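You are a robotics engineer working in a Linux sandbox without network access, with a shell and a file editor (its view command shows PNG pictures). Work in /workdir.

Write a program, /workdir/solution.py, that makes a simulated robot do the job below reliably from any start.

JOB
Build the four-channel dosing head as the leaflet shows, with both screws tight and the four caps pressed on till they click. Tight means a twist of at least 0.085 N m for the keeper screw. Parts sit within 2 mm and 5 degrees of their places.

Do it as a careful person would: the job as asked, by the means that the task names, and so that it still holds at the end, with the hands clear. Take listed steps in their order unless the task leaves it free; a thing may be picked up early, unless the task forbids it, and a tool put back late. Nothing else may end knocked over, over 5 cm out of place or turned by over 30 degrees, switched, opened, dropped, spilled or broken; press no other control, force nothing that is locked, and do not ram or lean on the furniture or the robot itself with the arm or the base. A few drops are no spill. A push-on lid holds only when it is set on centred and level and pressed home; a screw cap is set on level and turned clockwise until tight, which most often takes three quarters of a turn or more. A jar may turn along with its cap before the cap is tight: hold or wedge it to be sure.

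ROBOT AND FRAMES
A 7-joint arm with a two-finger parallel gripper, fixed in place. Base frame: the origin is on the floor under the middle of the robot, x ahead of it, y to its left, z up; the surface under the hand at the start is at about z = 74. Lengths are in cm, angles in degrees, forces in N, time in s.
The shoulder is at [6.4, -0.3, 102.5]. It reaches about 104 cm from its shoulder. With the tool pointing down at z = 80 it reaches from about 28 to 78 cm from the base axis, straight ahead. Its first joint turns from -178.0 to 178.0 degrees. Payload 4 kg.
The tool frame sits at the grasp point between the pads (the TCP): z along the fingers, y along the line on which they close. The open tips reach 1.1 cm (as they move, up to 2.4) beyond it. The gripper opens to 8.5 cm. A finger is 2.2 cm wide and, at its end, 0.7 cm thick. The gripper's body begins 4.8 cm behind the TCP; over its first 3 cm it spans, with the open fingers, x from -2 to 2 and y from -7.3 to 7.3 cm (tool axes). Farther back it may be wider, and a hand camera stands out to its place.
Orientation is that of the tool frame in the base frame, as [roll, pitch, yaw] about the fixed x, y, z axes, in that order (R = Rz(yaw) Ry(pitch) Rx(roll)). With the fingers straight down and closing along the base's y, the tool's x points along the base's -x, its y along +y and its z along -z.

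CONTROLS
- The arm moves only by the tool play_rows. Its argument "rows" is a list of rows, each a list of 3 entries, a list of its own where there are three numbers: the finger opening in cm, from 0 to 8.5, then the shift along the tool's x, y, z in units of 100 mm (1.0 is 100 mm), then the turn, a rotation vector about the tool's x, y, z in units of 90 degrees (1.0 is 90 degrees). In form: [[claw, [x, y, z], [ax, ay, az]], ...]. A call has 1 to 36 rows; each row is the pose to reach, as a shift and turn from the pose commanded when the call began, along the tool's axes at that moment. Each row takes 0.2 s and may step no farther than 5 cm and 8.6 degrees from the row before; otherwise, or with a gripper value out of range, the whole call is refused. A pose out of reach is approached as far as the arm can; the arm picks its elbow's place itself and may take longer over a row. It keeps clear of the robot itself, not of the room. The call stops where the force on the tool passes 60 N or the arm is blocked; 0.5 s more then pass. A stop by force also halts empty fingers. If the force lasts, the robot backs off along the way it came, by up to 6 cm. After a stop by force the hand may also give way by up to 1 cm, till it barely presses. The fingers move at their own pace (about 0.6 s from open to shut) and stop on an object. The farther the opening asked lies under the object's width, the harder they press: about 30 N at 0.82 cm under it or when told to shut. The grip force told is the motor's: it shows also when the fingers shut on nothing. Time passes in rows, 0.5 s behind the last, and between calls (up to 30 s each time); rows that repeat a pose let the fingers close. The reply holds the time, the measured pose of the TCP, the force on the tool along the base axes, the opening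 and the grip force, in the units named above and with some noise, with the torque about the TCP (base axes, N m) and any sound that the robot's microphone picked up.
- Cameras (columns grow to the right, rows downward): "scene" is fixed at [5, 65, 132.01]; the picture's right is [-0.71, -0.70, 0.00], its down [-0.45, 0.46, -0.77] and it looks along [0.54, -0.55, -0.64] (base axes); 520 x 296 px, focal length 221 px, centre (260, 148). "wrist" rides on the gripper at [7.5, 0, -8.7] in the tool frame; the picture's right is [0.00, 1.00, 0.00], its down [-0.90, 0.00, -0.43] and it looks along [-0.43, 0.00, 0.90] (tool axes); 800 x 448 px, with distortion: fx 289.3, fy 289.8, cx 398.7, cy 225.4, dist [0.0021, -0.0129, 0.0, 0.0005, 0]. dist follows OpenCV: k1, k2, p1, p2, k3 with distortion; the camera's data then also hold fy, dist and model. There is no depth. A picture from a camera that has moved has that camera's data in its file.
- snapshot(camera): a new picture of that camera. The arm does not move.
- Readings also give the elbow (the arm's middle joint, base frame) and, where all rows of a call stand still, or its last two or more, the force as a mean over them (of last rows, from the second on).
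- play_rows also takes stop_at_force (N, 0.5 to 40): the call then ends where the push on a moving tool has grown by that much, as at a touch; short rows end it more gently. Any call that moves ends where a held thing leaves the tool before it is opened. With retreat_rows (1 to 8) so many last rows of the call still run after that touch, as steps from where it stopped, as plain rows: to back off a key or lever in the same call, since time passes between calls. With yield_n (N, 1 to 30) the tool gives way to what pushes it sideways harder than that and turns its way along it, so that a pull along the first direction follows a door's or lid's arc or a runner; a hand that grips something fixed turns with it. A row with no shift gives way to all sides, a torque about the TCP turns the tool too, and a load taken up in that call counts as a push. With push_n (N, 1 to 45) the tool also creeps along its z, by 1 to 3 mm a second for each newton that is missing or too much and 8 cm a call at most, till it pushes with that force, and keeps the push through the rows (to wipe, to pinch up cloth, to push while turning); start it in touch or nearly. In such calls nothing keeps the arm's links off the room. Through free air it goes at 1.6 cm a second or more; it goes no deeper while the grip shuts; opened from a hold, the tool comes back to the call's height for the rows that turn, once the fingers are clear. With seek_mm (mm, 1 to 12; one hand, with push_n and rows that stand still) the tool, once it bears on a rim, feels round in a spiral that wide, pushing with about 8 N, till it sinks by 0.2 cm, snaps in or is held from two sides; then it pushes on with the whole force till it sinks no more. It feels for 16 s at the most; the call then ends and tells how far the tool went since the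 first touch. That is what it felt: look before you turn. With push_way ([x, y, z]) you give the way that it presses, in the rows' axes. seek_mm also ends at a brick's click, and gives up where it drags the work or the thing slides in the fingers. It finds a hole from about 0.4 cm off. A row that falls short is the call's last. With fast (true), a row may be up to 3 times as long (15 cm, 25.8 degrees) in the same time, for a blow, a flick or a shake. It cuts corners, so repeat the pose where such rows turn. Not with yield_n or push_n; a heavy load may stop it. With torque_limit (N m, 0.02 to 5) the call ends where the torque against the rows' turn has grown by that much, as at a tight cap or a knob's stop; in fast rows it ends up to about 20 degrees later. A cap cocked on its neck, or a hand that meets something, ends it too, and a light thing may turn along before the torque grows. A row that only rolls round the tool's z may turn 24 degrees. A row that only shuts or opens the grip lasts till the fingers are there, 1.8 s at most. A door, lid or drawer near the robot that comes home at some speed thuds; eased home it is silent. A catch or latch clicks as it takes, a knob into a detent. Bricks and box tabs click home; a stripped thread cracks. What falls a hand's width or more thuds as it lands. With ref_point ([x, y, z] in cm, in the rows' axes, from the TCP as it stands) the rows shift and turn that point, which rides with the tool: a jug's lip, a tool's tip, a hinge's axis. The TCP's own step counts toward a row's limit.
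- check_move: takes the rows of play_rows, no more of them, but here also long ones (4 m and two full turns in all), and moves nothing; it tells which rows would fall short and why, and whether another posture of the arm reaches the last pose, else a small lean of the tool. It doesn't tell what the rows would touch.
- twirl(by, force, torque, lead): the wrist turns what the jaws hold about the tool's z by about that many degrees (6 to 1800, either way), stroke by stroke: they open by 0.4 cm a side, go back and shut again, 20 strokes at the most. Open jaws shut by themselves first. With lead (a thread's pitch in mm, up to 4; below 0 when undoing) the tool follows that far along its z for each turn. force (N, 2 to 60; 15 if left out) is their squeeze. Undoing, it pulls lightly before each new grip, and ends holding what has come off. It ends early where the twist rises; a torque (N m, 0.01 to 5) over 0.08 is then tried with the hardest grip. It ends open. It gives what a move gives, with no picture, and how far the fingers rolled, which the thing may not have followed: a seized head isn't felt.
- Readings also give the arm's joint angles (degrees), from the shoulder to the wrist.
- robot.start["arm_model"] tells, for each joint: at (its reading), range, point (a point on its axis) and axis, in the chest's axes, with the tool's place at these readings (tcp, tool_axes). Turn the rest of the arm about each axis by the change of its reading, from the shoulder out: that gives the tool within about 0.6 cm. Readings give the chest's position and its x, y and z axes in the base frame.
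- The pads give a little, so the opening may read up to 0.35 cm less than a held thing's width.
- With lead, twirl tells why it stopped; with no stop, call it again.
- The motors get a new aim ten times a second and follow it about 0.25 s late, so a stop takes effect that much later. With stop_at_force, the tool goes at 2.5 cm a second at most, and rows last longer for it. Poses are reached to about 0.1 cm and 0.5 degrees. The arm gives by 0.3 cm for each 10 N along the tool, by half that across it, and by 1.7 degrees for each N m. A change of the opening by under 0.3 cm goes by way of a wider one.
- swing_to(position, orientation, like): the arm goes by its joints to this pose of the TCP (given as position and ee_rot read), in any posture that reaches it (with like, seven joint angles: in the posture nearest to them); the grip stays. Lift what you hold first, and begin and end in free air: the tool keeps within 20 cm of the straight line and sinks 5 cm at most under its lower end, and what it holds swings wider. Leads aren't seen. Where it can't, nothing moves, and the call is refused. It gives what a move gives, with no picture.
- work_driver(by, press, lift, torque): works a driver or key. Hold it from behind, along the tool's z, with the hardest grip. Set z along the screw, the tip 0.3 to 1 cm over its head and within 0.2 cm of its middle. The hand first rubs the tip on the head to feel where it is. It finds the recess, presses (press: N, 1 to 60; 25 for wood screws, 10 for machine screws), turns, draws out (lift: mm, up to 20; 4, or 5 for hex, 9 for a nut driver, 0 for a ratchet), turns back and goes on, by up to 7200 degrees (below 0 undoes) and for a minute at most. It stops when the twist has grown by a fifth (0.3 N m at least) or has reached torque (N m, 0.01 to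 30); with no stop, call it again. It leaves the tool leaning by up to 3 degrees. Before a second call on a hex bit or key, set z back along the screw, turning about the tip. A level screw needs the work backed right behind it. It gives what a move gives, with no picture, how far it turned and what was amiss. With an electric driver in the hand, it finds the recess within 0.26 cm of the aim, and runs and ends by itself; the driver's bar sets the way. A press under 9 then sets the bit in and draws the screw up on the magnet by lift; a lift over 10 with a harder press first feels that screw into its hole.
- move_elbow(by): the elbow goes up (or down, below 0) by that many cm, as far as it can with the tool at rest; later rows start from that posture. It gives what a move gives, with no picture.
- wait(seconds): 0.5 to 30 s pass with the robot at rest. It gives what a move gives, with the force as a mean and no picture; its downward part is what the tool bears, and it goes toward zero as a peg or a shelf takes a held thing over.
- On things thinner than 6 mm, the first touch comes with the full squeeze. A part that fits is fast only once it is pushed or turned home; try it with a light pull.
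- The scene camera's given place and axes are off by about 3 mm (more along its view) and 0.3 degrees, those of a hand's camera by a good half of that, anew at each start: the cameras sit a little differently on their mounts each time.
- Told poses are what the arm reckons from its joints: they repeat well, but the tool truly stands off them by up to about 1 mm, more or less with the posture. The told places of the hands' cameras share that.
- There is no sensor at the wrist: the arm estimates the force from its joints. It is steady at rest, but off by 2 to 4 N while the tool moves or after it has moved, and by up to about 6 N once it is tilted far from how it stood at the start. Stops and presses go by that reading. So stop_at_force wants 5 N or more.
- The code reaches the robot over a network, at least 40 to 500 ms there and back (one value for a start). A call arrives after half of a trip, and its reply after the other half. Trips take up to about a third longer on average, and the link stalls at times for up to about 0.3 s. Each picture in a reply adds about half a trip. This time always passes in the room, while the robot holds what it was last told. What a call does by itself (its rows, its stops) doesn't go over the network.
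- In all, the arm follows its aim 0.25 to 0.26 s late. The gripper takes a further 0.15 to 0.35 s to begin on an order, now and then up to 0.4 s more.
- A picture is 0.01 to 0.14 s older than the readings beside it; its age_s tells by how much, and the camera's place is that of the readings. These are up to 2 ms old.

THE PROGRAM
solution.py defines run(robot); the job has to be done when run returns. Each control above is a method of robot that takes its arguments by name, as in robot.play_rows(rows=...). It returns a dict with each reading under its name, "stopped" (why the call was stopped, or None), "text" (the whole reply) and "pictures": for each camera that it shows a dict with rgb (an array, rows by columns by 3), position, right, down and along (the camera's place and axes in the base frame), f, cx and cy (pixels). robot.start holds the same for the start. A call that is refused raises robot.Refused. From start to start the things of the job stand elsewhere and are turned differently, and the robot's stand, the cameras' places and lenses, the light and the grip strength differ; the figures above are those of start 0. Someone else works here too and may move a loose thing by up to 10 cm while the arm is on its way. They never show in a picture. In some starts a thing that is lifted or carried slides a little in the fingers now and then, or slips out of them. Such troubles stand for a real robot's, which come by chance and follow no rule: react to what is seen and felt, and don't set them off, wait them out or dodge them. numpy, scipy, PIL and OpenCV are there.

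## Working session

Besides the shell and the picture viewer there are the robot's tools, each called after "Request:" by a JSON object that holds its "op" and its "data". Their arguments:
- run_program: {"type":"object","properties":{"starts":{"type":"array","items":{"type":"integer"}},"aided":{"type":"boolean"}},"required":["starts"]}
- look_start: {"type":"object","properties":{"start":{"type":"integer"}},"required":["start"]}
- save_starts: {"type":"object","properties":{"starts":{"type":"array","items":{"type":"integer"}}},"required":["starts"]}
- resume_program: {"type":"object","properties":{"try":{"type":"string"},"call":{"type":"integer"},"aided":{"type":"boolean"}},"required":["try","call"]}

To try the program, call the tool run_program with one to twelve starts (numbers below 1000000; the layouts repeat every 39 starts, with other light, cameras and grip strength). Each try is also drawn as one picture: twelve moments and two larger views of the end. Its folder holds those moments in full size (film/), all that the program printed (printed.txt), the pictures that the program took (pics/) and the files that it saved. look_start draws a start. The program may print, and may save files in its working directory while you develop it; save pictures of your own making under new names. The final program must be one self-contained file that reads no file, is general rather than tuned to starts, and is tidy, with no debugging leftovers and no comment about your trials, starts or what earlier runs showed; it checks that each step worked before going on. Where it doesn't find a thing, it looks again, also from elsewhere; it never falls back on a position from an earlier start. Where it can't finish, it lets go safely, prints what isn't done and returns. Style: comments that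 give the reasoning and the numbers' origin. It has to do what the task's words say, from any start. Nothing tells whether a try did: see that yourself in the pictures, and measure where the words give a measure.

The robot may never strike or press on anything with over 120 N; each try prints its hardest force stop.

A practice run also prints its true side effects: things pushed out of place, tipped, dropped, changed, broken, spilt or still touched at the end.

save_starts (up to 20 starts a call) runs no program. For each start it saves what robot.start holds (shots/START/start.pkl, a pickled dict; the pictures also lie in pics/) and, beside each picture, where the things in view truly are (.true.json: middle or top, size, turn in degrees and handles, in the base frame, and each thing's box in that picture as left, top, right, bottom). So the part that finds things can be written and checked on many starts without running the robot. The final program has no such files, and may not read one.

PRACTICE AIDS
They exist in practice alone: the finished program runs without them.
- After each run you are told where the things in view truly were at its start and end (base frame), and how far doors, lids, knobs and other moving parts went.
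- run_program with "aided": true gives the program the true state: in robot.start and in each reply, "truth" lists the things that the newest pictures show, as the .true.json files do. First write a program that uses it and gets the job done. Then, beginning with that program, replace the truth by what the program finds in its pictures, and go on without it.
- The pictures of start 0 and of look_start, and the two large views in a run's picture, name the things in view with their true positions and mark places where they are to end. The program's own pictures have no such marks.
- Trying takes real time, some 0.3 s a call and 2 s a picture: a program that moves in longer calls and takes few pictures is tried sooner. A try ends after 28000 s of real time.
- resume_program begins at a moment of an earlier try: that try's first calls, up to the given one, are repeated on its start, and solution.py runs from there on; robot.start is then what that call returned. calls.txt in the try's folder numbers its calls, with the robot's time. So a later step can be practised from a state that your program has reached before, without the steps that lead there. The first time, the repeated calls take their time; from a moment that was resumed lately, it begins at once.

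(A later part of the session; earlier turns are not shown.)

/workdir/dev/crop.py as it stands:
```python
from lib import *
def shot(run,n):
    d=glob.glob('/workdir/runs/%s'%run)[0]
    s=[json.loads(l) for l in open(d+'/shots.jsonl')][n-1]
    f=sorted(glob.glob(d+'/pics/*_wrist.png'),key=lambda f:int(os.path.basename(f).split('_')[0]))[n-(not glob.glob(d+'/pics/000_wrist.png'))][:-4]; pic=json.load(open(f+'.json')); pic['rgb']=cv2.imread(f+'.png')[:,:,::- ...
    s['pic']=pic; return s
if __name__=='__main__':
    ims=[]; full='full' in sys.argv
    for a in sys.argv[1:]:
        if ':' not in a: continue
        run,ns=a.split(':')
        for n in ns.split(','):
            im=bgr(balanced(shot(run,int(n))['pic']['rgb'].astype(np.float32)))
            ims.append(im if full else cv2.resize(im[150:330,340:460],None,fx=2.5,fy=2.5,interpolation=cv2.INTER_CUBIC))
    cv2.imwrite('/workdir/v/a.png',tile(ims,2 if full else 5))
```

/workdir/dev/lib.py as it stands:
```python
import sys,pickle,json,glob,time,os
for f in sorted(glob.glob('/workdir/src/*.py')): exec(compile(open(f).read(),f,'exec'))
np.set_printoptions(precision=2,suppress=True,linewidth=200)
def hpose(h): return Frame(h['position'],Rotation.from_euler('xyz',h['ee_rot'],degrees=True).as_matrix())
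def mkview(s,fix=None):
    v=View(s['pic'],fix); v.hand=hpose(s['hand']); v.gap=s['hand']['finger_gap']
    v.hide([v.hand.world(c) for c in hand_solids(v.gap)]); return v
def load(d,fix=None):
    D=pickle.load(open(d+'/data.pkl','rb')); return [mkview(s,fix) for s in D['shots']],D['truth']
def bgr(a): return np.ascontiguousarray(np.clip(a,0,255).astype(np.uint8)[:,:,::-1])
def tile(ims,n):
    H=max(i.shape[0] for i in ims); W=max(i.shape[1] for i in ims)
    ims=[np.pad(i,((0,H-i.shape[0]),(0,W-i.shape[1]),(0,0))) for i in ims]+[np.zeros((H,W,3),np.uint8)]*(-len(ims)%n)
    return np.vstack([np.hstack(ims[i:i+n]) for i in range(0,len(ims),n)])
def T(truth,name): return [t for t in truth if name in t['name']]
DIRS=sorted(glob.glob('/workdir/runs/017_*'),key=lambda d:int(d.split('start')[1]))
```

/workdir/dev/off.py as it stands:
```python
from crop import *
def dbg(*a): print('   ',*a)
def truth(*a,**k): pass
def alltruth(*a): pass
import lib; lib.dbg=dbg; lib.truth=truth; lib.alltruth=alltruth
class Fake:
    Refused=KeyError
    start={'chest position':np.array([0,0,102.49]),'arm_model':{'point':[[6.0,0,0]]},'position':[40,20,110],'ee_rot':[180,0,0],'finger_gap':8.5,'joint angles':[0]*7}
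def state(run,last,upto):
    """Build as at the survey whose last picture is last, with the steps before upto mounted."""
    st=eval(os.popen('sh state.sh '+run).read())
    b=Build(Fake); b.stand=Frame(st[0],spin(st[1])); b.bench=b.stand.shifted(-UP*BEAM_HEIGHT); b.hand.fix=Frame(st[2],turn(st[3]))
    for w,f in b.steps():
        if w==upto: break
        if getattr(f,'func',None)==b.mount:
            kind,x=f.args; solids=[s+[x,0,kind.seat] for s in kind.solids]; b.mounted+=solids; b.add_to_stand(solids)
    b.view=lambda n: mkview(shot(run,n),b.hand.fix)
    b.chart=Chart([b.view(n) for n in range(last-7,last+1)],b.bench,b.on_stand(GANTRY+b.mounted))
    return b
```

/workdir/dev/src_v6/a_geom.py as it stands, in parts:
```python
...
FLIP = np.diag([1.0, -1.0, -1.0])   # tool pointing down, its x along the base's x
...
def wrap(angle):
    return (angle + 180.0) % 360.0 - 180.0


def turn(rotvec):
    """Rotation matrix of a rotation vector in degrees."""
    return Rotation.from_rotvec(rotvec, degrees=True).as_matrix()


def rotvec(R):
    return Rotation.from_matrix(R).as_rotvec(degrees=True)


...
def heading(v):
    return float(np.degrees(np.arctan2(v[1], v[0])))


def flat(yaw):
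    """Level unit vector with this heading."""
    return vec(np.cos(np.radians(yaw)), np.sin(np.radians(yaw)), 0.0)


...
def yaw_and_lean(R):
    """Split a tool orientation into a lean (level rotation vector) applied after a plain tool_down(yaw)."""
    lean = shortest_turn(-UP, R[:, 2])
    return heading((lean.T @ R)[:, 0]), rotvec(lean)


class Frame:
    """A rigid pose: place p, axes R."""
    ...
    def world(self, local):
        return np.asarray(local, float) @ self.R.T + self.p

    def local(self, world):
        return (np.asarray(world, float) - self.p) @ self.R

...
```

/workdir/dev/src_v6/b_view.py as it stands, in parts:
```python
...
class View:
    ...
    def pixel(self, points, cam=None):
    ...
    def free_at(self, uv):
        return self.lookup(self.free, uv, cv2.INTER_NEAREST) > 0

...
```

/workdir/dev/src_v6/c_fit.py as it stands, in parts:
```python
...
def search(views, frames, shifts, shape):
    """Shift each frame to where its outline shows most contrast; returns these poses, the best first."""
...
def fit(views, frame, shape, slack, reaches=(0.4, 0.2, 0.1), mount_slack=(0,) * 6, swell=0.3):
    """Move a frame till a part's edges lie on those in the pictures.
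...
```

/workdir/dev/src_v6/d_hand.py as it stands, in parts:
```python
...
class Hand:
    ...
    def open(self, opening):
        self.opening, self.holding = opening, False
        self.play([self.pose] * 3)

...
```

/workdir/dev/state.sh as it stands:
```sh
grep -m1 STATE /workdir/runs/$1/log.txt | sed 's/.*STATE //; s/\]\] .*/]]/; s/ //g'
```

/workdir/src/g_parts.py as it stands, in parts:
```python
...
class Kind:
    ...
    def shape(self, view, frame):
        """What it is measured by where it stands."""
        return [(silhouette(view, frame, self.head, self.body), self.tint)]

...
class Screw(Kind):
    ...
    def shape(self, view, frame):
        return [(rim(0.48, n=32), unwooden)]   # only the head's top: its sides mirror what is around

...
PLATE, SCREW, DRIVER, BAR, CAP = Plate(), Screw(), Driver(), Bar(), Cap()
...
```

```bash
cd /workdir; for s in 123 124 125; do echo == $s; cat runs/032_start$s/printed.txt | tail -12; tail -4 runs/032_start$s/log.txt | cut -c1-160; tail -3 runs/032_start$s/calls.txt; ls -la --time-style=full-iso runs/032_start$s | cut -c24-120; done; df -h /workdir /tmp | cat; du -sh runs; free -m
```

```text
== 123
 319 c116 p27  yaw 0 0.16
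 326 c118 p28  stand 0.82 [ 0.   -0.02  0.  ] -0.12
 335 c120 p28  down 0.26 True 0
 347 c124 p28  pressed -0.01 [0.0, -1.7, -0.2] False 
140 377.7 s play_rows
141 377.7 s snapshot
142 378.6 s move_elbow

ent    4096 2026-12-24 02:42:32.656849403 +0000 .
ent    4096 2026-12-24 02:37:29.092836599 +0000 ..
ent    2937 1970-01-01 00:00:00.000000000 +0000 calls.txt
ent    4096 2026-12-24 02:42:31.788849366 +0000 film
ent 1489539 1970-01-01 00:00:00.000000000 +0000 film.png
ent    2693 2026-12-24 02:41:31.752846834 +0000 log.txt
ent    4096 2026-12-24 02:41:56.274625182 +0000 pics
ent       0 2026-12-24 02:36:46.988834823 +0000 printed.txt
ent    5272 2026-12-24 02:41:56.292847869 +0000 shots.jsonl
ent  123373 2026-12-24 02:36:46.454286541 +0000 solution.py
== 124
 349 c120 p28     > play_rows the tool went since the first touch: [-0.27, 0.13, -1.48] / stopped in row 3: it sank and bears again, or is held from two sides; 
 349 c120 p28  seek 0.16
 351 c121 p28  down 0.16 True
 364 c125 p28  pressed 0.0 [-2.1, 3.0, 1.6] False 
141 399.8 s play_rows
142 400.1 s snapshot
143 401.4 s move_elbow

ent    4096 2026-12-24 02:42:44.144849887 +0000 .
ent    4096 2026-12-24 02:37:29.092836599 +0000 ..
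ent    2961 1970-01-01 00:00:00.000000000 +0000 calls.txt
ent    4096 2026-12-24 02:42:43.680849868 +0000 film
ent 1558373 1970-01-01 00:00:00.000000000 +0000 film.png
ent    2668 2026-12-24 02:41:37.005232999 +0000 log.txt
ent    4096 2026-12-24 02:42:21.300297532 +0000 pics
ent       0 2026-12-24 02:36:46.844596610 +0000 printed.txt
ent    5276 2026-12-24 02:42:21.304848924 +0000 shots.jsonl
ent  123373 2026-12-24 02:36:46.281314118 +0000 solution.py
== 125
1468 c384 p101 stand 0.87 [0.07 0.26 0.  ] -0.07
1483 c387 p101 down -0.07 False 0
1496 c391 p101 pressed -0.05 [2.5, -0.9, -0.4] False 
1498 c392 p101 == mount blue plunger 4.5
407 1529.7 s play_rows
408 1529.8 s snapshot
409 1530.9 s move_elbow

ent    4096 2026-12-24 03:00:51.248895740 +0000 .
ent    4096 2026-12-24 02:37:29.092836599 +0000 ..
ent    8933 1970-01-01 00:00:00.000000000 +0000 calls.txt
ent    4096 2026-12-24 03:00:51.212895738 +0000 film
ent 1510871 1970-01-01 00:00:00.000000000 +0000 film.png
ent    8442 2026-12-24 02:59:03.788891207 +0000 log.txt
ent   12288 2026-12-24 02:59:29.033308713 +0000 pics
ent       0 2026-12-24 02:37:06.069802041 +0000 printed.txt
ent   16146 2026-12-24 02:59:29.044892272 +0000 shots.jsonl
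ent  123373 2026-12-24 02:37:05.475514466 +0000 solution.py
Filesystem      Size  Used Avail Use% Mounted on
/dev/vda        252G  8.8G   73G  11% /
/dev/vda        252G  8.8G   73G  11% /
7.3G	runs
               total        used        free      shared  buff/cache   available
Mem:            3984         342        3669          13         193        3642
Swap:              0           0           0
```

```bash
cd /workdir; grep -n "== mount keeper" -A200 runs/032_start119/log.txt | grep -v "inspected\|   > work" | cut -c1-170 | head -90
```

```text
40: 291 c106 p25  == mount keeper plate 0
41- 291 c106 p25  grip (180, 0, 0.0) 0.18854542641367064
42- 302 c109 p26  above 0.95 [42.78 27.75 74.89] [  1.3   0.5 -77.5] 
43- 310 c114 p27  gripped 3.0 [ 0.06 -0.    1.82] [2.2, -1.4, 1.3]
44- 312 c115 p27  yaw 0 0.17
45- 317 c117 p28  stand 0.81 [ 0.   -0.04  0.  ] -0.02
46- 327 c119 p28  down -0.01 True 0
47- 340 c123 p28  pressed -0.02 [1.3, -0.5, 0.9] False 
48- 374 c141 p36  == mount screw -6.9
49- 374 c141 p36  grip (10, 0, 0.0) 0.06464723280006356
50- 382 c143 p37  above 1.0 [ 53.38 -18.54  76.21] [0. 0. 0.] 
51- 391 c148 p38  gripped 0.97 [-0.04  0.    1.64] [0.9, -1.2, 1.2]
52- 393 c149 p38  yaw 180 4.29
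53- 399 c151 p39  stand 0.89 [-0.    0.04  0.  ] 0.07
54- 407 c153 p39  down 0.02 True 0
55- 419 c157 p39  pressed 0.01 [1.1, -0.7, 1.2] False 
56- 423 c160 p40  stands 1.0 [-0.05  0.03  0.  ]
57- 423 c160 p40  == mount screw 6.9
58- 423 c160 p40  grip (330, 7, 0.0) 0.3404217955439249
59- 431 c162 p41  above 1.0 [ 68.6  -38.64  76.21] [0. 0. 0.] 
60- 439 c167 p42  gripped 0.97 [0.11 0.   1.7 ] [0.7, -1.0, 2.0]
61- 440 c168 p42  yaw 180 1.3
62- 446 c170 p43  stand 0.98 [-0.08  0.1   0.  ] -0.24
63- 457 c174 p43  down 0.93 True 0
64- 461 c175 p43     > play_rows the tool went since the first touch: [-0.2, -0.09, -0.92] / stopped in row 3: it sank and bears again, or is held from two sides; the com
65- 461 c175 p43  seek -0.07
66- 462 c176 p43  down -0.07 False
67- 475 c180 p43  pressed 0.03 [1.9, -1.3, 1.7] False 
68- 479 c183 p44  stands 1.0 [-0.03  0.01  0.  ]
69- 479 c183 p44  == driver
70- 479 c183 p44  grip (0, 0, 0.0) 0.043113633276834984
71- 485 c185 p45  above 1.0 [ 46.43 -22.96  85.15] [0.  0.  1.6] 
72- 497 c190 p46  gripped 1.81 [ 0.05 -0.   -0.43] [1.8, -1.0, 1.2]
75- 506 c196 p48  head 1.0 [6.88 0.03 2.  ] tip [ 0.21 -0.05 10.37]
76- 570 c200 p48  drive 6.9 None 443.0 0.0 [-0.15 -0.56  0.4 ] [-0.88  0.49  0.  ] [  22.   33.   48.   88.  -24.   71. -174.]
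79- 586 c207 p50  head 1.0 [6.86 0.02 1.88] tip [ 0.27  0.06 10.38]
80- 664 c209 p50  drive 6.9 None 221.0 0.0 [-0.23 -0.59  0.41] [-0.83  0.57  0.  ] [  26.   36.   56.   88.  -29.   73. -174.]
83- 680 c216 p52  head 1.0 [6.87 0.05 1.82] tip [ 0.22  0.04 10.37]
85- 745 c218 p52  drive 6.9 the bit has found no recess 0.0 0.0 [-0.61 -0.28 -0.28] [0.57 1.02 0.  ] [-46.  51. -77.  85.  49.  84.  60.]
88- 758 c224 p54  head 1.0 [6.88 0.03 1.82] tip [ 0.23  0.06 10.36]
89- 816 c227 p54  drive 6.9 None 343.0 0.0 [-0.19 -0.52  0.34] [-1.17  0.92  0.  ] [  16.   31.   38.   87.  -18.   69. -174.]
90- 818 c228 p54  TROUBLE the driver does not take hold of the screw [53.48 -6.82 97.8 ] [21.2, 31.7, 46.9, 85.3, -22.1, 73.6, -170.8]
93- 834 c235 p56  head 1.0 [6.89 0.06 1.72] tip [ 0.24  0.05 10.42]
94- 889 c237 p56  drive 6.9 None 343.0 0.0 [-0.1  -0.64  0.23] [-0.28  1.36  0.  ] [  14.   31.   35.   87.  -18.   70. -174.]
97- 905 c244 p58  head 1.0 [6.85 0.08 1.62] tip [ 0.23  0.04 10.45]
98- 963 c248 p58  drive 6.9 None 498.0 0.0 [ 1.06 -1.1  -1.04] [0.05 0.64 0.  ] [-40.  37. -51.  88.  30.  70. -59.]
101- 976 c254 p60  head 1.0 [6.87 0.04 1.5 ] tip [ 0.28  0.04 10.43]
103-1017 c257 p60  drive 6.9 TIGHT 103.0 103.0 [-0.02 -0.11 -0.67] [-0.01  1.4   0.  ] [-40.  42. -58.  85.  35.  74. -21.]
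106-1029 c263 p62  head 0.97 [-6.83 -0.11  2.  ] tip [ 0.23  0.04 10.39]
107-1101 c266 p62  drive -6.9 None 652.0 652.0 [ 0.   -0.13  0.85] [-0.49 -1.06  0.  ] [  36.   30.   43.   88.  -21.   69. -174.]
108-1156 c268 p62  drive -6.9 None 312.0 964.0 [0.03 0.09 1.32] [-0.54 -0.82  0.  ] [  40.   33.   53.   87.  -27.   72. -174.]
111-1172 c275 p64  head 0.97 [-6.84 -0.17  1.73] tip [ 0.26  0.03 10.44]
112-1232 c278 p64  drive -6.9 None 412.0 1376.0 [ 0.04 -0.1   1.1 ] [-1.65 -2.02  0.  ] [  41.   32.   50.   89.  -24.   69. -174.]
115-1247 c284 p66  head 1.0 [-6.79 -0.34  1.62] tip [ 0.41  0.04 10.14]
116-1309 c288 p66  drive -6.9 None 353.0 1376.0 [ 0.38 -1.09  1.23] [-1.15 -1.17  0.  ] [  39.   30.   47.   90.  -22.   68. -174.]
119-1322 c294 p68  head 0.97 [-6.76 -0.15  1.52] tip [ 0.32  0.05 10.47]
120-1379 c298 p68  drive -6.9 None 443.0 1819.0 [-0.08 -0.47  1.63] [-0.33 -1.09  0.  ] [  33.   29.   38.   88.  -18.   68. -174.]
123-1393 c304 p70  head 0.88 [-6.73 -0.11  1.5 ] tip [ 0.33  0.06 10.47]
124-1456 c308 p70  drive -6.9 None 353.0 1819.0 [ 0.29 -0.52  1.13] [-0.55 -2.05  0.  ] [  38.   30.   47.   91.  -23.   67. -174.]
127-1470 c314 p72  head 1.0 [-6.75 -0.1   1.5 ] tip [ 0.32  0.04 10.53]
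128-1525 c318 p72  drive -6.9 None 443.0 2262.0 [-0.18 -0.27  1.6 ] [ 0.4  -2.22  0.  ] [  32.   28.   37.   90.  -18.   66. -174.]
131-1540 c324 p74  head 0.88 [-6.7  -0.16  1.5 ] tip [ 0.36  0.07 10.5 ]
132-1600 c328 p74  drive -6.9 None 443.0 2705.0 [-0.11 -0.45  1.59] [ 0.5  -2.32  0.  ] [  32.   27.   37.   90.  -18.   66. -174.]
135-1614 c334 p76  head 0.88 [-6.69 -0.13  1.5 ] tip [ 0.39  0.05 10.55]
136-1674 c338 p76  drive -6.9 None 354.0 3059.0 [-0.11 -0.47  1.58] [ 0.01 -2.22  0.  ] [  39.   30.   48.   90.  -24.   68. -174.]
139-1688 c344 p78  head 1.0 [-6.73 -0.03  1.5 ] tip [ 0.37  0.08 10.56]
140-1746 c348 p78  drive -6.9 None 444.0 3503.0 [-0.14 -0.49  1.55] [ 0.11 -1.91  0.  ] [  33.   28.   38.   90.  -18.   67. -174.]
143-1760 c354 p80  head 0.91 [-6.7  -0.14  1.5 ] tip [ 0.42  0.04 10.54]
144-1815 c358 p80  drive -6.9 None 95.0 3598.0 [-0.02 -0.25  1.23] [-1.9   0.03  0.  ] [-29.  49. -76.  85.  49.  85.  22.]
145-1816 c359 p80  GAVE UP a screw turns without tightening
146-1816 c359 p80  yaw 0 0.01
149-1825 c363 p82  holster 0.92 [ 0.22  0.04 -7.69]
150-1837 c366 p82  down -0.07 False 0
```

```bash
cd /workdir; python - <<'E'
import glob,re,numpy as np
for pat in ('027','028','032'):
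    first=[];offs=[];hol=[]
    for f in sorted(glob.glob('runs/%s_*/log.txt'%pat)):
        aimed=False;h=False;row=''
        for l in open(f):
            if ' head ' in l and 'tip [' in l: aimed=True
            m=re.search(r' drive -?6.9 (.*?) (-?[\d.]+) (-?[\d.]+) \[\s*(-?[\d.]+)\s+(-?[\d.]+)\s+(-?[\d.]+)',l)
            if m:
                ok=m.group(1) in('None','TIGHT'); d=np.hypot(float(m.group(4)),float(m.group(5)))
                if aimed: first.append(ok); row+='+' if ok else '-'
                aimed=False
                if ok: offs.append((d,float(m.group(6))))
            if ' holster ' in l: h=True
            m=re.search(r' down (-?[\d.]+) \w+ (-?[\d.]+)',l)
            if m and h:
                if float(m.group(1))<1.5: hol.append(float(m.group(2))); h=False
        if pat=='032': print(f[9:17],row,end='; ')
    o=np.array(offs); print('\n',pat,'first-try ok',round(np.mean(first),2),len(first),'offs',np.percentile(o[:,0],[50,75,90]).round(2),'holster',hol)
    print('   >0.5:',sorted((round(a,2),b) for a,b in offs if a>.5))
E
```

```text
 027 first-try ok 0.42 104 offs [6.81 7.08 7.19] holster []
   >0.5: [(np.float64(6.09), 2.2), (np.float64(6.49), 1.15), (np.float64(6.55), 1.66), (np.float64(6.56), 1.57), (np.float64(6.62), 0.91), (np.float64(6.62), 0.98), (np.float64(6.62), 1.91), (np.float64(6.64), 1.36), (np.float64(6.64), 2.07), (np.float64(6.64), 2.82), (np.float64(6.66), 0.9), (np.float64(6.66), 1.43), (np.float64(6.66), 2.07), (np.float64(6.67), 0.89), (np.float64(6.67), 1.74), (np.float64(6.7), 1.84), (np.float64(6.72), 1.77), (np.float64(6.72), 2.09), (np.float64(6.72), 2.42), (np.float64(6.73), 1.19), (np.float64(6.74), 1.54), (np.float64(6.74), 2.32), (np.float64(6.75), 1.04), (np.float64(6.75), 1.77), (np.float64(6.75), 2.22), (np.float64(6.77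), 1.55), (np.float64(6.77), 2.1), (np.float64(6.78), 1.58), (np.float64(6.79), 1.62), (np.float64(6.79), 1.82), (np.float64(6.79), 1.97), (np.float64(6.79), 2.04), (np.float64(6.81), 2.11), (np.float64(6.82), 2.11), (np.float64(6.83), 0.89), (np.float64(6.85), 1.59), (np.float64(6.85), 2.0), (np.float64(6.86), 1.56), (np.float64(6.87), 2.2), (np.float64(6.89), 1.73), (np.float64(6.92), 1.98), (np.float64(6.96), 2.14), (np.float64(6.99), 1.23), (np.float64(7.0), 1.21), (np.float64(7.02), 1.79), (np.float64(7.02), 2.64), (np.float64(7.06), 1.82), (np.float64(7.07), 1.7), (np.float64(7.08), 1.88), (np.float64(7.08), 2.06), (np.float64(7.09), 1.56), (np.float64(7.09), 2.07), (np.float64(7.13), 1.76), (np.float64(7.14), 1.11), (np.float64(7.15), 1.45), (np.float64(7.15), 1.51), (np.float64(7.15), 1.79), (np.float64(7.19), 1.21), (np.float64(7.19), 1.65), (np.float64(7.22), 1.66), (np.float64(7.24), 1.28), (np.float64(7.24), 1.73), (np.float64(7.43), 1.09), (np.float64(7.71), 1.16), (np.float64(7.78), 0.61)]

 028 first-try ok 0.63 83 offs [0.22 0.28 0.37] holster [0.27, 0.0, 0.0, 0.0, 0.0, 0.0, 0.0, 0.54, 0.27, 0.27, 0.27, 0.27, 0.27, 0.0]
   >0.5: [(np.float64(1.02), -0.54), (np.float64(1.44), 0.07), (np.float64(1.7), -2.17), (np.float64(1.76), -0.64)]
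start119 ++-++++++++++++++; start120 +++++++; start121 ++-++-+-+; start122 ++-++--+++; start123 ; start124 ; start125 +++-++; start126 +++-+++; start127 +++++; start128 ++++-+; start129 +++++++; start130 +++++; 
 032 first-try ok 0.87 79 offs [0.17 0.3  0.47] holster [0.0, 0.0, 0.0, 0.27, 0.0, 0.0, 0.0, 0.0, 0.0, 0.0, 0.27, 0.0, 0.0, 0.0, 0.0, 0.27, 0.0, 0.0, 0.0]
   >0.5: [(np.float64(0.51), 1.55), (np.float64(0.55), 0.34), (np.float64(0.56), 0.07), (np.float64(0.58), 0.4), (np.float64(0.6), 1.13), (np.float64(0.63), 0.41), (np.float64(0.65), 0.23), (np.float64(1.15), 1.23), (np.float64(1.17), 0.13), (np.float64(1.53), -1.04)]
```

```bash
cd /workdir; grep -n "== mount drive bar" -A200 runs/032_start121/log.txt | grep -v "ALL set" | cut -c1-175 | head -100
```

```text
196:1944 c513 p119 == mount drive bar 0
197-1944 c513 p119 grip (180, 0, 0.0) 0.34901045291211585
198-1954 c516 p120 above 0.78 [41.61 25.81 76.12] [  2.   -0.6 127.4] 
199-1962 c521 p121 gripped 2.39 [0.02 0.   1.47] [-1.4, 0.8, -1.0]
200-1964 c522 p121 yaw 180 0.11
201-1967 c524 p122 stand 0.85 [-0.01 -0.11  0.  ] -0.13
202-1974 c526 p122 down 3.5 True 0
203-1977 c527 p122    > play_rows the tool went since the first touch: [-0.18, -0.06, -1.09] / stopped in row 3: it sank and bears again, or is held from two sides; the comman
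204-1977 c527 p122 seek 2.42
205-1979 c528 p122 down 2.4 True
206-1986 c529 p122    > play_rows the tool went since the first touch: [-0.09, -0.07, 0.0] / stopped in row 3: it sank and bears again, or is held from two sides; the commande
207-1986 c529 p122 seek 2.4
208-1988 c530 p122 down 2.36 True
209-1990 c531 p122 TROUBLE a move fell short: None [44.46 37.71 92.21] [50.4, 36.3, 10.8, 78.8, -7.3, 64.8, -84.3]
210-1991 c532 p122    > play_rows stopped in row 4: the held thing left the tool; the commanded pose is now the measured one
211-1993 c533 p122 TROUBLE the part slipped out of the fingers [44.91 37.79 94.79] [50.4, 34.9, 11.1, 76.5, -6.9, 67.7, -84.5]
212-2026 c551 p130 leads [([44.3, 41.4, 83.6], 1.0), ([38.4, 41.2, 82.8], 0.58), ([41.2, 38.2, 82.8], 0.55), ([43.2, 36.1, 82.8], 0.54)] 2
214-2049 c557 p133 examined 0.46 3 [46.41 38.09 76.82] [ 0.7   0.71 -0.03] [0.   0.46 0.2  0.   0.  ]
215-2049 c557 p133 fish [ 4.25 -0.33  2.35] [-1.45  0.38  0.  ] (0.0, array([45.,  0.,  0.])) [  7.  42.   0. 111. -71.  48.  53.]
216-2049 c557 p133 grip (0, 0, 0.0) 0.07628536595910763
217-2086 c559 p134 above 1.0 [63.21 13.55 85.11] [ 0.   0.  54.6] 
218-2097 c564 p135 gripped 1.8 [ 0.03 -0.   -0.47] [-0.7, 2.8, -0.6]
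219-2102 c567 p136 inspected 1.0 [-0.05 -0.02 -0.12] [0.4 0.2 0.1]
220-2102 c567 p136 inspected 1.0 [-0.05 -0.02 -0.12] [0.4 0.2 0.1]
221-2118 c571 p136 fish in [-0.04 -0.01  0.02] [-1.8, 0.8, -1.3]
222-2120 c572 p136 fished [ 0.5  -0.98 -0.02] [-1.1, -0.7, -2.9]
223-2124 c573 p136 TROUBLE the drive bar first had to be shifted out of a tight place [47.9  21.15 90.07] [-9.3, 34.7, -11.5, 110.0, -53.9, 50.6, 40.6]
224-2126 c574 p136 yaw 0 0.02
225-2131 c576 p137 inspected 1.0 [-0.01 -0.05 -0.04] [-0.2  0.   0. ]
226-2131 c576 p137 inspected 1.0 [-0.01 -0.05 -0.04] [-0.2 -0.   0. ]
227-2134 c578 p138 holster 1.0 [-0.02 -0.01 -7.79]
228-2146 c581 p138 down -0.14 False 0
229-2181 c600 p146 leads [([44.3, 41.4, 83.6], 1.0), ([41.2, 38.2, 82.8], 0.61), ([39.1, 40.3, 82.8], 0.58), ([38.3, 41.1, 82.8], 0.52)] 2
231-2205 c606 p149 examined 0.44 3 [47.76 36.14 76.83] [0.71 0.71 0.  ] [ 0.    0.44  0.13  0.   -0.01]
232-2249 c612 p151 examined 0.2 3 [45.88 37.43 76.84] [ 0.76  0.65 -0.  ] [0.   0.2  0.07 0.   0.  ]
233-2288 c618 p154 examined 0.25 3 [44.54 37.69 87.85] [0. 0. 1.] [0.25 0.07 0.14 0.24 0.16]
234-2288 c618 p154 grip (180, 0, 0.0) 0.44213736764400285
235-2325 c621 p155 above 0.17 [40.33 28.81 75.27] [  0.1   0.1 127.1] 
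236-2345 c628 p158 examined 0.28 3 [41.4  40.68 76.83] [-0.7  -0.71  0.  ] [0.   0.28 0.25 0.   0.13]
237-2385 c634 p161 examined 0.37 3 [42.84 36.72 76.84] [-0.72 -0.69  0.  ] [0.   0.37 0.2  0.   0.  ]
238-2436 c642 p164 examined 0.75 3 [40.36 28.47 75.22] [ 0.8   0.6  -0.02] [0.   0.75 0.18 0.   0.  ]
239-2436 c642 p164 snatch 0.0 (-52.809344504105134, array([0., 0., 0.])) 1.05 [ 0.   0.  -0.5] [-0. -0.  3.] [ 40.  41.   0. 107.   0.  32. -92.]
240-2476 c646 p164 snatched 1.21 [-1.2, 1.9, 0.0]
241-2479 c648 p164 free place [  4.   -16.     1.51] [37. 56.  0. 81. -1. 75. 90.]
242-2492 c651 p164 set down [0.01 0.01 0.72] stopped in row 19: the force on the tool changed by as much as was asked; the commanded pose now lies on the row's line, as far al
243-2519 c660 p167 examined 0.84 3 [32.78 28.61 75.22] [-0.79 -0.61  0.02] [0.   0.84 0.23 0.   0.  ]
244-2519 c660 p167 snatch 0.0 (127.41379268357704, array([0., 0., 0.])) 1.05 [ 0.   0.  -0.5] [-0. -0.  3.] [ 47.  37.   0. 116.   0.  27.  81.]
245-2563 c665 p167 snatched 1.21 [0.4, 0.9, -1.7]
246-2565 c667 p167 free place [ -5.   -16.     1.54] [47. 56.  0. 82. -4. 74. 83.]
247-2574 c669 p167 set down [ 0.04 -0.02  0.56] stopped in row 20: the force on the tool changed by as much as was asked; the commanded pose now lies on the row's line, as far
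248-2596 c677 p170 examined 0.64 3 [34.05 25.15 75.22] [-0.8  -0.61  0.03] [0.   0.64 0.21 0.   0.  ]
249-2596 c677 p170 snatch 0.0 (127.26049728929357, array([0., 0., 0.])) 1.06 [ 0.   0.  -0.5] [-0. -0.  3.] [ 42.  36.   0. 119.   0.  25.  85.]
250-2636 c681 p170 snatched 1.21 [-0.9, -1.2, -1.1]
251-2639 c683 p170 free place [  1.   -16.     1.52] [41. 56.  0. 82. -2. 74. 88.]
252-2647 c685 p170 set down [0.08 0.02 0.62] stopped in row 20: the force on the tool changed by as much as was asked; the commanded pose now lies on the row's line, as far al
253-2674 c694 p173 examined 0.74 3 [30.77 30.78 75.22] [-0.8  -0.61  0.03] [0.   0.74 0.29 0.   0.  ]
254-2674 c694 p173 snatch 0.0 (127.27650725977186, array([0., 0., 0.])) 1.06 [ 0.   0.  -0.5] [-0. -0.  3.] [ 51.  38.   0. 115.   0.  27.  76.]
255-2717 c699 p173 snatched 1.21 [-0.9, 0.3, 1.5]
256-2720 c701 p173 free place [ -5.   -16.     1.52] [47. 56.  0. 82. -5. 74. 83.]
257-2728 c703 p173 set down [ 0.02 -0.12  0.7 ] stopped in row 17: the force on the tool changed by as much as was asked; the commanded pose now lies on the row's line, as far
258-2750 c711 p176 examined 0.6 3 [33.58 24.78 75.22] [-0.8  -0.6   0.03] [0.  0.6 0.2 0.  0. ]
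259-2750 c711 p176 snatch 0.0 (126.71797252050455, array([0., 0., 0.])) 1.07 [ 0.   0.  -0.5] [-0. -0.  3.] [ 42.  36.   0. 120.   0.  24.  85.]
260-2790 c715 p176 snatched 1.21 [1.3, 2.7, -0.4]
261-2793 c717 p176 free place [  1.   -16.     1.52] [40. 56.  0. 82. -3. 74. 88.]
262-2801 c719 p176 set down [-0.01 -0.02  0.58] stopped in row 20: the force on the tool changed by as much as was asked; the commanded pose now lies on the row's line, as far
263-2828 c728 p179 examined 0.74 3 [31.22 30.11 75.22] [-0.8  -0.59  0.03] [0.   0.74 0.2  0.   0.  ]
264-2828 c728 p179 snatch 0.0 (-53.59248373625588, array([0., 0., 0.])) 1.07 [ 0.   0.  -0.5] [-0. -0.  3.] [  50.   37.    0.  116.    0.   27. -103.]
265-2867 c732 p179 snatched 1.21 [-0.3, 0.4, -0.9]
266-2870 c734 p179 free place [ -5.   -16.     1.01] [46. 55.  0. 85. -6. 72. 84.]
267-2882 c736 p179 set down [-0.01 -0.    0.65] stopped in row 17: the force on the tool changed by as much as was asked; the commanded pose now lies on the row's line, as far
268-2904 c744 p182 examined 0.67 3 [26.86 34.24 75.22] [ 0.82  0.57 -0.02] [0.   0.67 0.24 0.   0.  ]
269-2904 c744 p182 snatch 0.0 (124.66628495650204, array([0., 0., 0.])) 1.05 [ 0.   0.  -0.5] [-0. -0.  3.] [ 59.  37.   0. 116.   0.  27.  66.]
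270-2944 c748 p182 snatched 1.21 [1.8, 2.0, -0.2]
271-2947 c750 p182 free place [-14.   -13.     1.02] [ 55.  59.   0.  74. -10.  78.  74.]
272-2954 c752 p182 set down [-0.02  0.04  0.63] stopped in row 18: the force on the tool changed by as much as was asked; the commanded pose now lies on the row's line, as far
273-2977 c760 p185 examined 0.55 3 [29.21 34.11 75.22] [ 0.82  0.58 -0.02] [0.   0.55 0.16 0.   0.  ]
274-2977 c760 p185 TROUBLE the drive bar could not be set right [26.46 38.8  85.29] [42.0, 32.2, -34.5, 111.9, 40.0, 39.9, 108.1]
275-3037 c778 p193 leads [([27.4, 36.0, 75.1], 1.0), ([44.2, 41.5, 83.5], 1.0), ([38.4, 41.2, 82.8], 0.55), ([22.0, 44.4, 88.3], 0.52)] 1
277-3064 c784 p196 examined 0.73 3 [25.92 38.81 75.22] [ 0.82  0.57 -0.02] [0.   0.73 0.19 0.   0.  ]
278-3064 c784 p196 snatch 0.0 (125.00758523498487, array([0., 0., 0.])) 1.04 [ 0.   0.  -0.5] [-0. -0.  3.] [ 63.  40.   0. 109.   0.  31.  62.]
279-3103 c788 p196 snatched 1.21 [-0.5, 1.2, -1.7]
280-3105 c790 p196 free place [-29.   -13.     1.03] [ 98.  47.   0. 107.  60.  37. 134.]
281-3117 c792 p196 set down [0.02 0.04 0.58] stopped in row 20: the force on the tool changed by as much as was asked; the commanded pose now lies on the row's line, as far al
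282-3144 c801 p199 examined 0.54 3 [14.35 55.53 75.22] [-0.96 -0.28  0.02] [0.22 0.54 0.25 0.   0.  ]
283-3144 c801 p199 snatch 0.0 (-73.91552554547405, array([0., 0., 0.])) 1.05 [ 0.   0.  -0.5] [-0. -0.  3.] [  81.   51.    0.   80.    0.   48. -155.]
284-3188 c806 p199 snatched 1.21 [1.5, 2.4, 1.0]
285-3191 c808 p199 free place [-35.   -10.     1.05] [100.  52.   0.  92.  50.  43. 147.]
286-3209 c811 p199 set down [-0.   -0.01  0.57] stopped in row 20: the force on the tool changed by as much as was asked; the commanded pose now lies on the row's line, as far
287-3235 c820 p202 examined 0.48 3 [13.46 55.89 75.22] [-0.96 -0.29  0.03] [0.   0.48 0.18 0.   0.  ]
288-3235 c820 p202 snatch 0.0 (-73.10762815385633, array([0., 0., 0.])) 1.08 [ 0.   0.  -0.5] [-0. -0.  3.] [  82.   52.    0.   80.    0.   49. -155.]
289-3281 c825 p202 snatched 1.21 [0.4, 2.2, 0.7]
290-3284 c827 p202 free place [-35.   -10.     1.01] [100.  52.   0.  92.  50.  43. 147.]
291-3302 c830 p202 set down [-0.01  0.07  0.62] stopped in row 21: the force on the tool changed by as much as was asked; the commanded pose now lies on the row's line, as far
292-3329 c839 p205 examined 0.47 3 [13.54 55.68 75.21] [-0.95 -0.3   0.04] [0.   0.47 0.15 0.   0.  ]
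293-3329 c839 p205 snatch 0.0 (-72.55824085423134, array([0., 0., 0.])) 1.08 [ 0.   0.  -0.5] [-0. -0.  3.] [  82.   51.    0.   80.    0.   48. -154.]
294-3375 c844 p205 snatched 1.21 [-0.8, 0.1, -2.1]
295-3378 c846 p205 free place [-35.   -10.     1.03] [100.  52.   0.  91.  49.  44. 149.]
296-3395 c849 p205 set down [-0.04  0.04  0.6 ] stopped in row 19: the force on the tool changed by as much as was asked; the commanded pose now lies on the row's line, as far
297-3422 c858 p208 examined 0.39 3 [13.5  55.66 75.22] [-0.95 -0.31  0.03] [0.   0.39 0.18 0.   0.06]
298-3461 c863 p210 examined 0.37 3 [15.26 50.17 75.23] [-0.95 -0.31  0.  ] [0.   0.37 0.23 0.36 0.28]
```

```bash
cd /workdir/dev; python crop.py 032_start121:121,122,152,154 full; grep -h -A8 "== mount drive bar" ../runs/0{27,28,32}_*/log.txt | grep " above \| down \|seek" | cut -c15-70 | awk '{printf "%s | ", ($1=="above")? "\n"$2" "$(NF-3)$(NF-2) : $1" "$2}' | tr -d '[' | paste -sd' ' | cut -c1-2500
```

```text
 0.78 0.2 | down -0.02 |  0.8 0.40.9 | down 0.01 |  0.82 0.4 | down 0.05 |  0.77 1.5 | down 3.5 | seek 0.04 |  0.84 0.4 | down 3.34 | seek 0.01 |  0.75 0. | down -0.0 |  0.88 0.7 | down 3.3 | seek 0.05 |  0.78 0.7 | down -0.01 |  0.76 -0.5 | down 0.0 |  0.81 -0.1 |  0.82 0.5 | down 0.01 |  0.8 -0.4 | down 2.21 | seek 0.02 |  0.7 0.2 | down 0.02 |  0.86 0.1.3 |  0.75 -0.5 | down 0.04 |  0.82 1.2 | down -0.01 |  0.86 0.8 | down 0.01 |  0.74 1.1 | down 0.02 |  0.78 2. | down 3.5 | seek 2.42 |  0.8 0.3 | down 0.03 |  0.74 0.3 | down 3.34 | seek -0.01 |  0.73 -0.1 | down 3.29 | seek 0.01 |  0.71 0.4 | down 0.04 |  0.76 3.2 | down 0.02 |  0.79 0.4 | down 3.29 | seek -0.04 | 
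```

View /workdir/v/a.png

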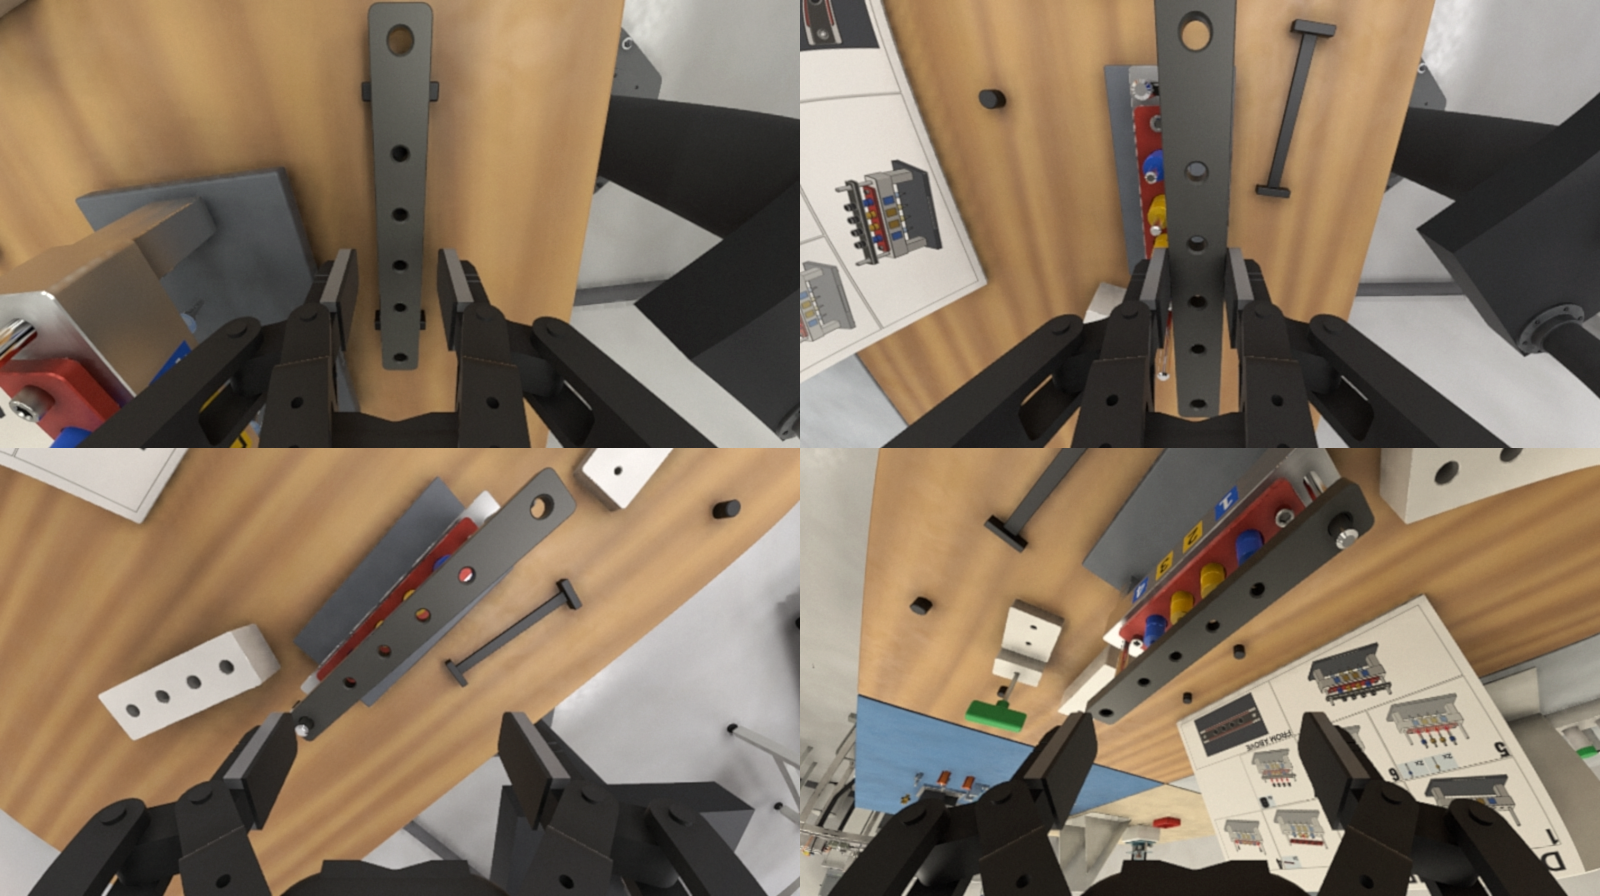

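```bash
cd /workdir/dev; cat > t39.py <<'E'
from off import *
import re
for f in sorted(glob.glob('../runs/02[78]_*/log.txt')+glob.glob('../runs/032_*/log.txt')):
    run=f.split('/')[2]; T=open(f).read()
    if '== mount drive bar' not in T: continue
    L=T.split('== mount drive bar')[1].split('\n')[:9]
    if any('TROUBLE' in l for l in L[:7]): continue
    g=[l for l in L if ' gripped ' in l][0]; h=[float(x) for x in re.findall(r'-?\d+\.\d*',g)][1:4]
    s=[l for l in L if ' stand ' in l][0]; n=int(re.search(r' p(\d+)',s).group(1)); sn=[float(x) for x in re.findall(r'-?\d+\.\d*',s)]
    d=float(re.search(r' down (-?[\d.]+)',[l for l in L if ' down ' in l][0]).group(1))
    st=eval(os.popen('sh state.sh '+run).read()); fix=Frame(st[2],turn(st[3]))
    v=mkview(shot(run,n),fix); F=v.hand@Frame(h,FLIP)
    p,a=fit([v],F,BAR.shape,(.3,.1,.2,0,3,1),(.3,.15,.1))
    sg=np.sign(v.hand.R[:,0]@flat(st[1]))
    print(run[9:],'%5.2f'%d,'%.2f'%a,F.local(p.p),rotvec(F.R.T@p.R)[1:],'stand',np.array(sn[1:3])*sg,sn[-1],'tilt',yaw_and_lean(v.hand.R)[1].round(1)[:2],'yaw %.2f'%(wrap(2*(heading(v.hand.R[:,0])-st[1]))/2))
E
python t39.py | sort -k2 -n
```

```text
100 -0.02 0.52 [ 0.03  0.   -0.02] [ 2.24 -0.52] stand [0.02 0.01] 0.0 tilt [0.1 0. ] yaw 0.14
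109 -0.01 0.53 [0.03 0.05 0.  ] [0.22 0.21] stand [-0.04  0.06] 0.08 tilt [0.4 0.1] yaw 0.17
117 -0.01 0.60 [ 0.01  0.12 -0.12] [ 1.2  -0.23] stand [0.01 0.05] -0.06 tilt [ 0.2 -0.1] yaw -0.01
101  0.00 0.52 [0.03 0.11 0.1 ] [ 4.6  -0.58] stand [-0.03  0.06] 0.04 tilt [6.9 0.1] yaw -0.18
107 -0.00 0.58 [ 0.07  0.04 -0.01] [ 0.2  -0.34] stand [-0.    0.02] 0.01 tilt [ 0.1 -0.1] yaw 0.20
102  0.01 0.56 [ 0.03 -0.07 -0.01] [0.1  0.52] stand [-0.02 -0.01] -0.06 tilt [0.2 0.4] yaw -0.14
112  0.01 0.47 [-0.02 -0.08  0.01] [-0.24 -0.06] stand [-0.02 -0.02] 0.0 tilt [0.1 0. ] yaw 0.07
118  0.01 0.57 [-0.02  0.02 -0.02] [1.63 0.02] stand [-0.04  0.  ] 0.01 tilt [-0.2 -0.1] yaw -0.22
114  0.02 0.57 [-0.01  0.02 -0.13] [1.73 0.22] stand [-0.02 -0.02] -0.07 tilt [ 0.1 -0.3] yaw 0.19
120  0.02 0.56 [ 0.05  0.08 -0.03] [0.56 0.24] stand [ 0.01 -0.02] 0.0 tilt [-0.2 -0.1] yaw -0.10
129  0.02 0.50 [-0.02  0.   -0.03] [ 0.06 -0.14] stand [-0.01 -0.01] -0.03 tilt [0.4 0.2] yaw -0.07
122  0.03 0.51 [ 0.03 -0.01 -0.  ] [-0.14  0.49] stand [ 0.04 -0.02] -0.03 tilt [0.3 0. ] yaw 0.26
116  0.04 0.53 [ 0.02 -0.05 -0.09] [1.62 0.1 ] stand [ 0.   -0.02] -0.05 tilt [0.1 0.1] yaw 0.33
128  0.04 0.55 [-0.01  0.05 -0.1 ] [1.16 0.18] stand [0.02 0.06] 0.07 tilt [0.1 0.3] yaw 0.19
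103  0.05 0.55 [-0.11 -0.07 -0.11] [ 1.71 -0.04] stand [-0.02 -0.07] -0.08 tilt [-0.6 -0.3] yaw 0.38
113  2.21 0.61 [ 0.06 -0.04 -0.03] [ 1.39 -0.22] stand [0.04 0.03] 0.04 tilt [0.4 0.4] yaw 0.37
127  3.29 0.45 [-0.14 -0.07 -0.  ] [ 1.46 -0.1 ] stand [-0.01 -0.09] -0.09 tilt [-0.1 -0.3] yaw -0.42
130  3.29 0.57 [ 0.09  0.19 -0.04] [ 1.95 -0.51] stand [-0.05  0.15] -0.08 tilt [-0.2  0.3] yaw -0.31
108  3.30 0.59 [-0.03  0.11 -0.08] [ 1.57 -0.07] stand [0.04 0.06] -0.04 tilt [-0.3  0.1] yaw -0.02
106  3.34 0.57 [-0.13 -0.03 -0.04] [6.38 0.14] stand [-0.07  0.02] -0.04 tilt [-6.9  0.3] yaw 0.13
126  3.34 0.57 [-0.01  0.1  -0.01] [0.01 0.65] stand [-0.01  0.12] -0.05 tilt [0. 0.] yaw 0.29
104  3.50 0.55 [ 0.09  0.27 -0.09] [0.06 0.04] stand [0.03 0.2 ] -0.22 tilt [ 0.  -0.3] yaw 0.22
121  3.50 0.47 [ 0.04  0.09 -0.06] [ 0.32 -0.03] stand [-0.01 -0.11] -0.13 tilt [0.  0.3] yaw -0.34
```

```bash
cd /workdir/dev; cat > t40.py <<'E'
from off import *
import re
ims=[]
for run in ('032_start121','027_start104','028_start112'):
    L=open('../runs/%s/log.txt'%run).read().split('== mount drive bar')[1].split('\n')[:9]
    g=[l for l in L if ' gripped ' in l][0]; h=[float(x) for x in re.findall(r'-?\d+\.\d*',g)][1:4]
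    s=[l for l in L if ' stand ' in l][0]; n=int(re.search(r' p(\d+)',s).group(1))
    st=eval(os.popen('sh state.sh '+run).read()); fix=Frame(st[2],turn(st[3])); print(np.round(st[2:],2))
    v=mkview(shot(run,n),fix); F=v.hand@Frame(h,FLIP)
    p,a=fit([v],F,BAR.shape,(.3,.1,.2,0,3,1),(.3,.15,.1))
    uv=v.pixel(p.world(np.concatenate([o.points for o,_ in BAR.shape(v,p)])))
    c0=np.array([330,0]); im=cv2.resize(bgr(v.rgb*1.4)[0:430,330:470],None,fx=3,fy=3,interpolation=cv2.INTER_CUBIC)
    for q,fr in zip(uv,v.free_at(uv)): cv2.circle(im,tuple(np.rint((q-c0+.5)*3).astype(int)),1,(0,255,0) if fr else (0,0,255),-1)
    ims.append(im)
cv2.imwrite('/workdir/v/a.png',tile(ims,3))
E
python t40.py
```

```text
[[ 0.12  0.35 -0.01]
 [ 0.16 -0.18  0.14]]
[[-0.12  0.08 -0.08]
 [ 0.02  0.42 -0.08]]
[[ 0.16  0.14 -0.46]
 [-0.04  0.19 -0.09]]
```

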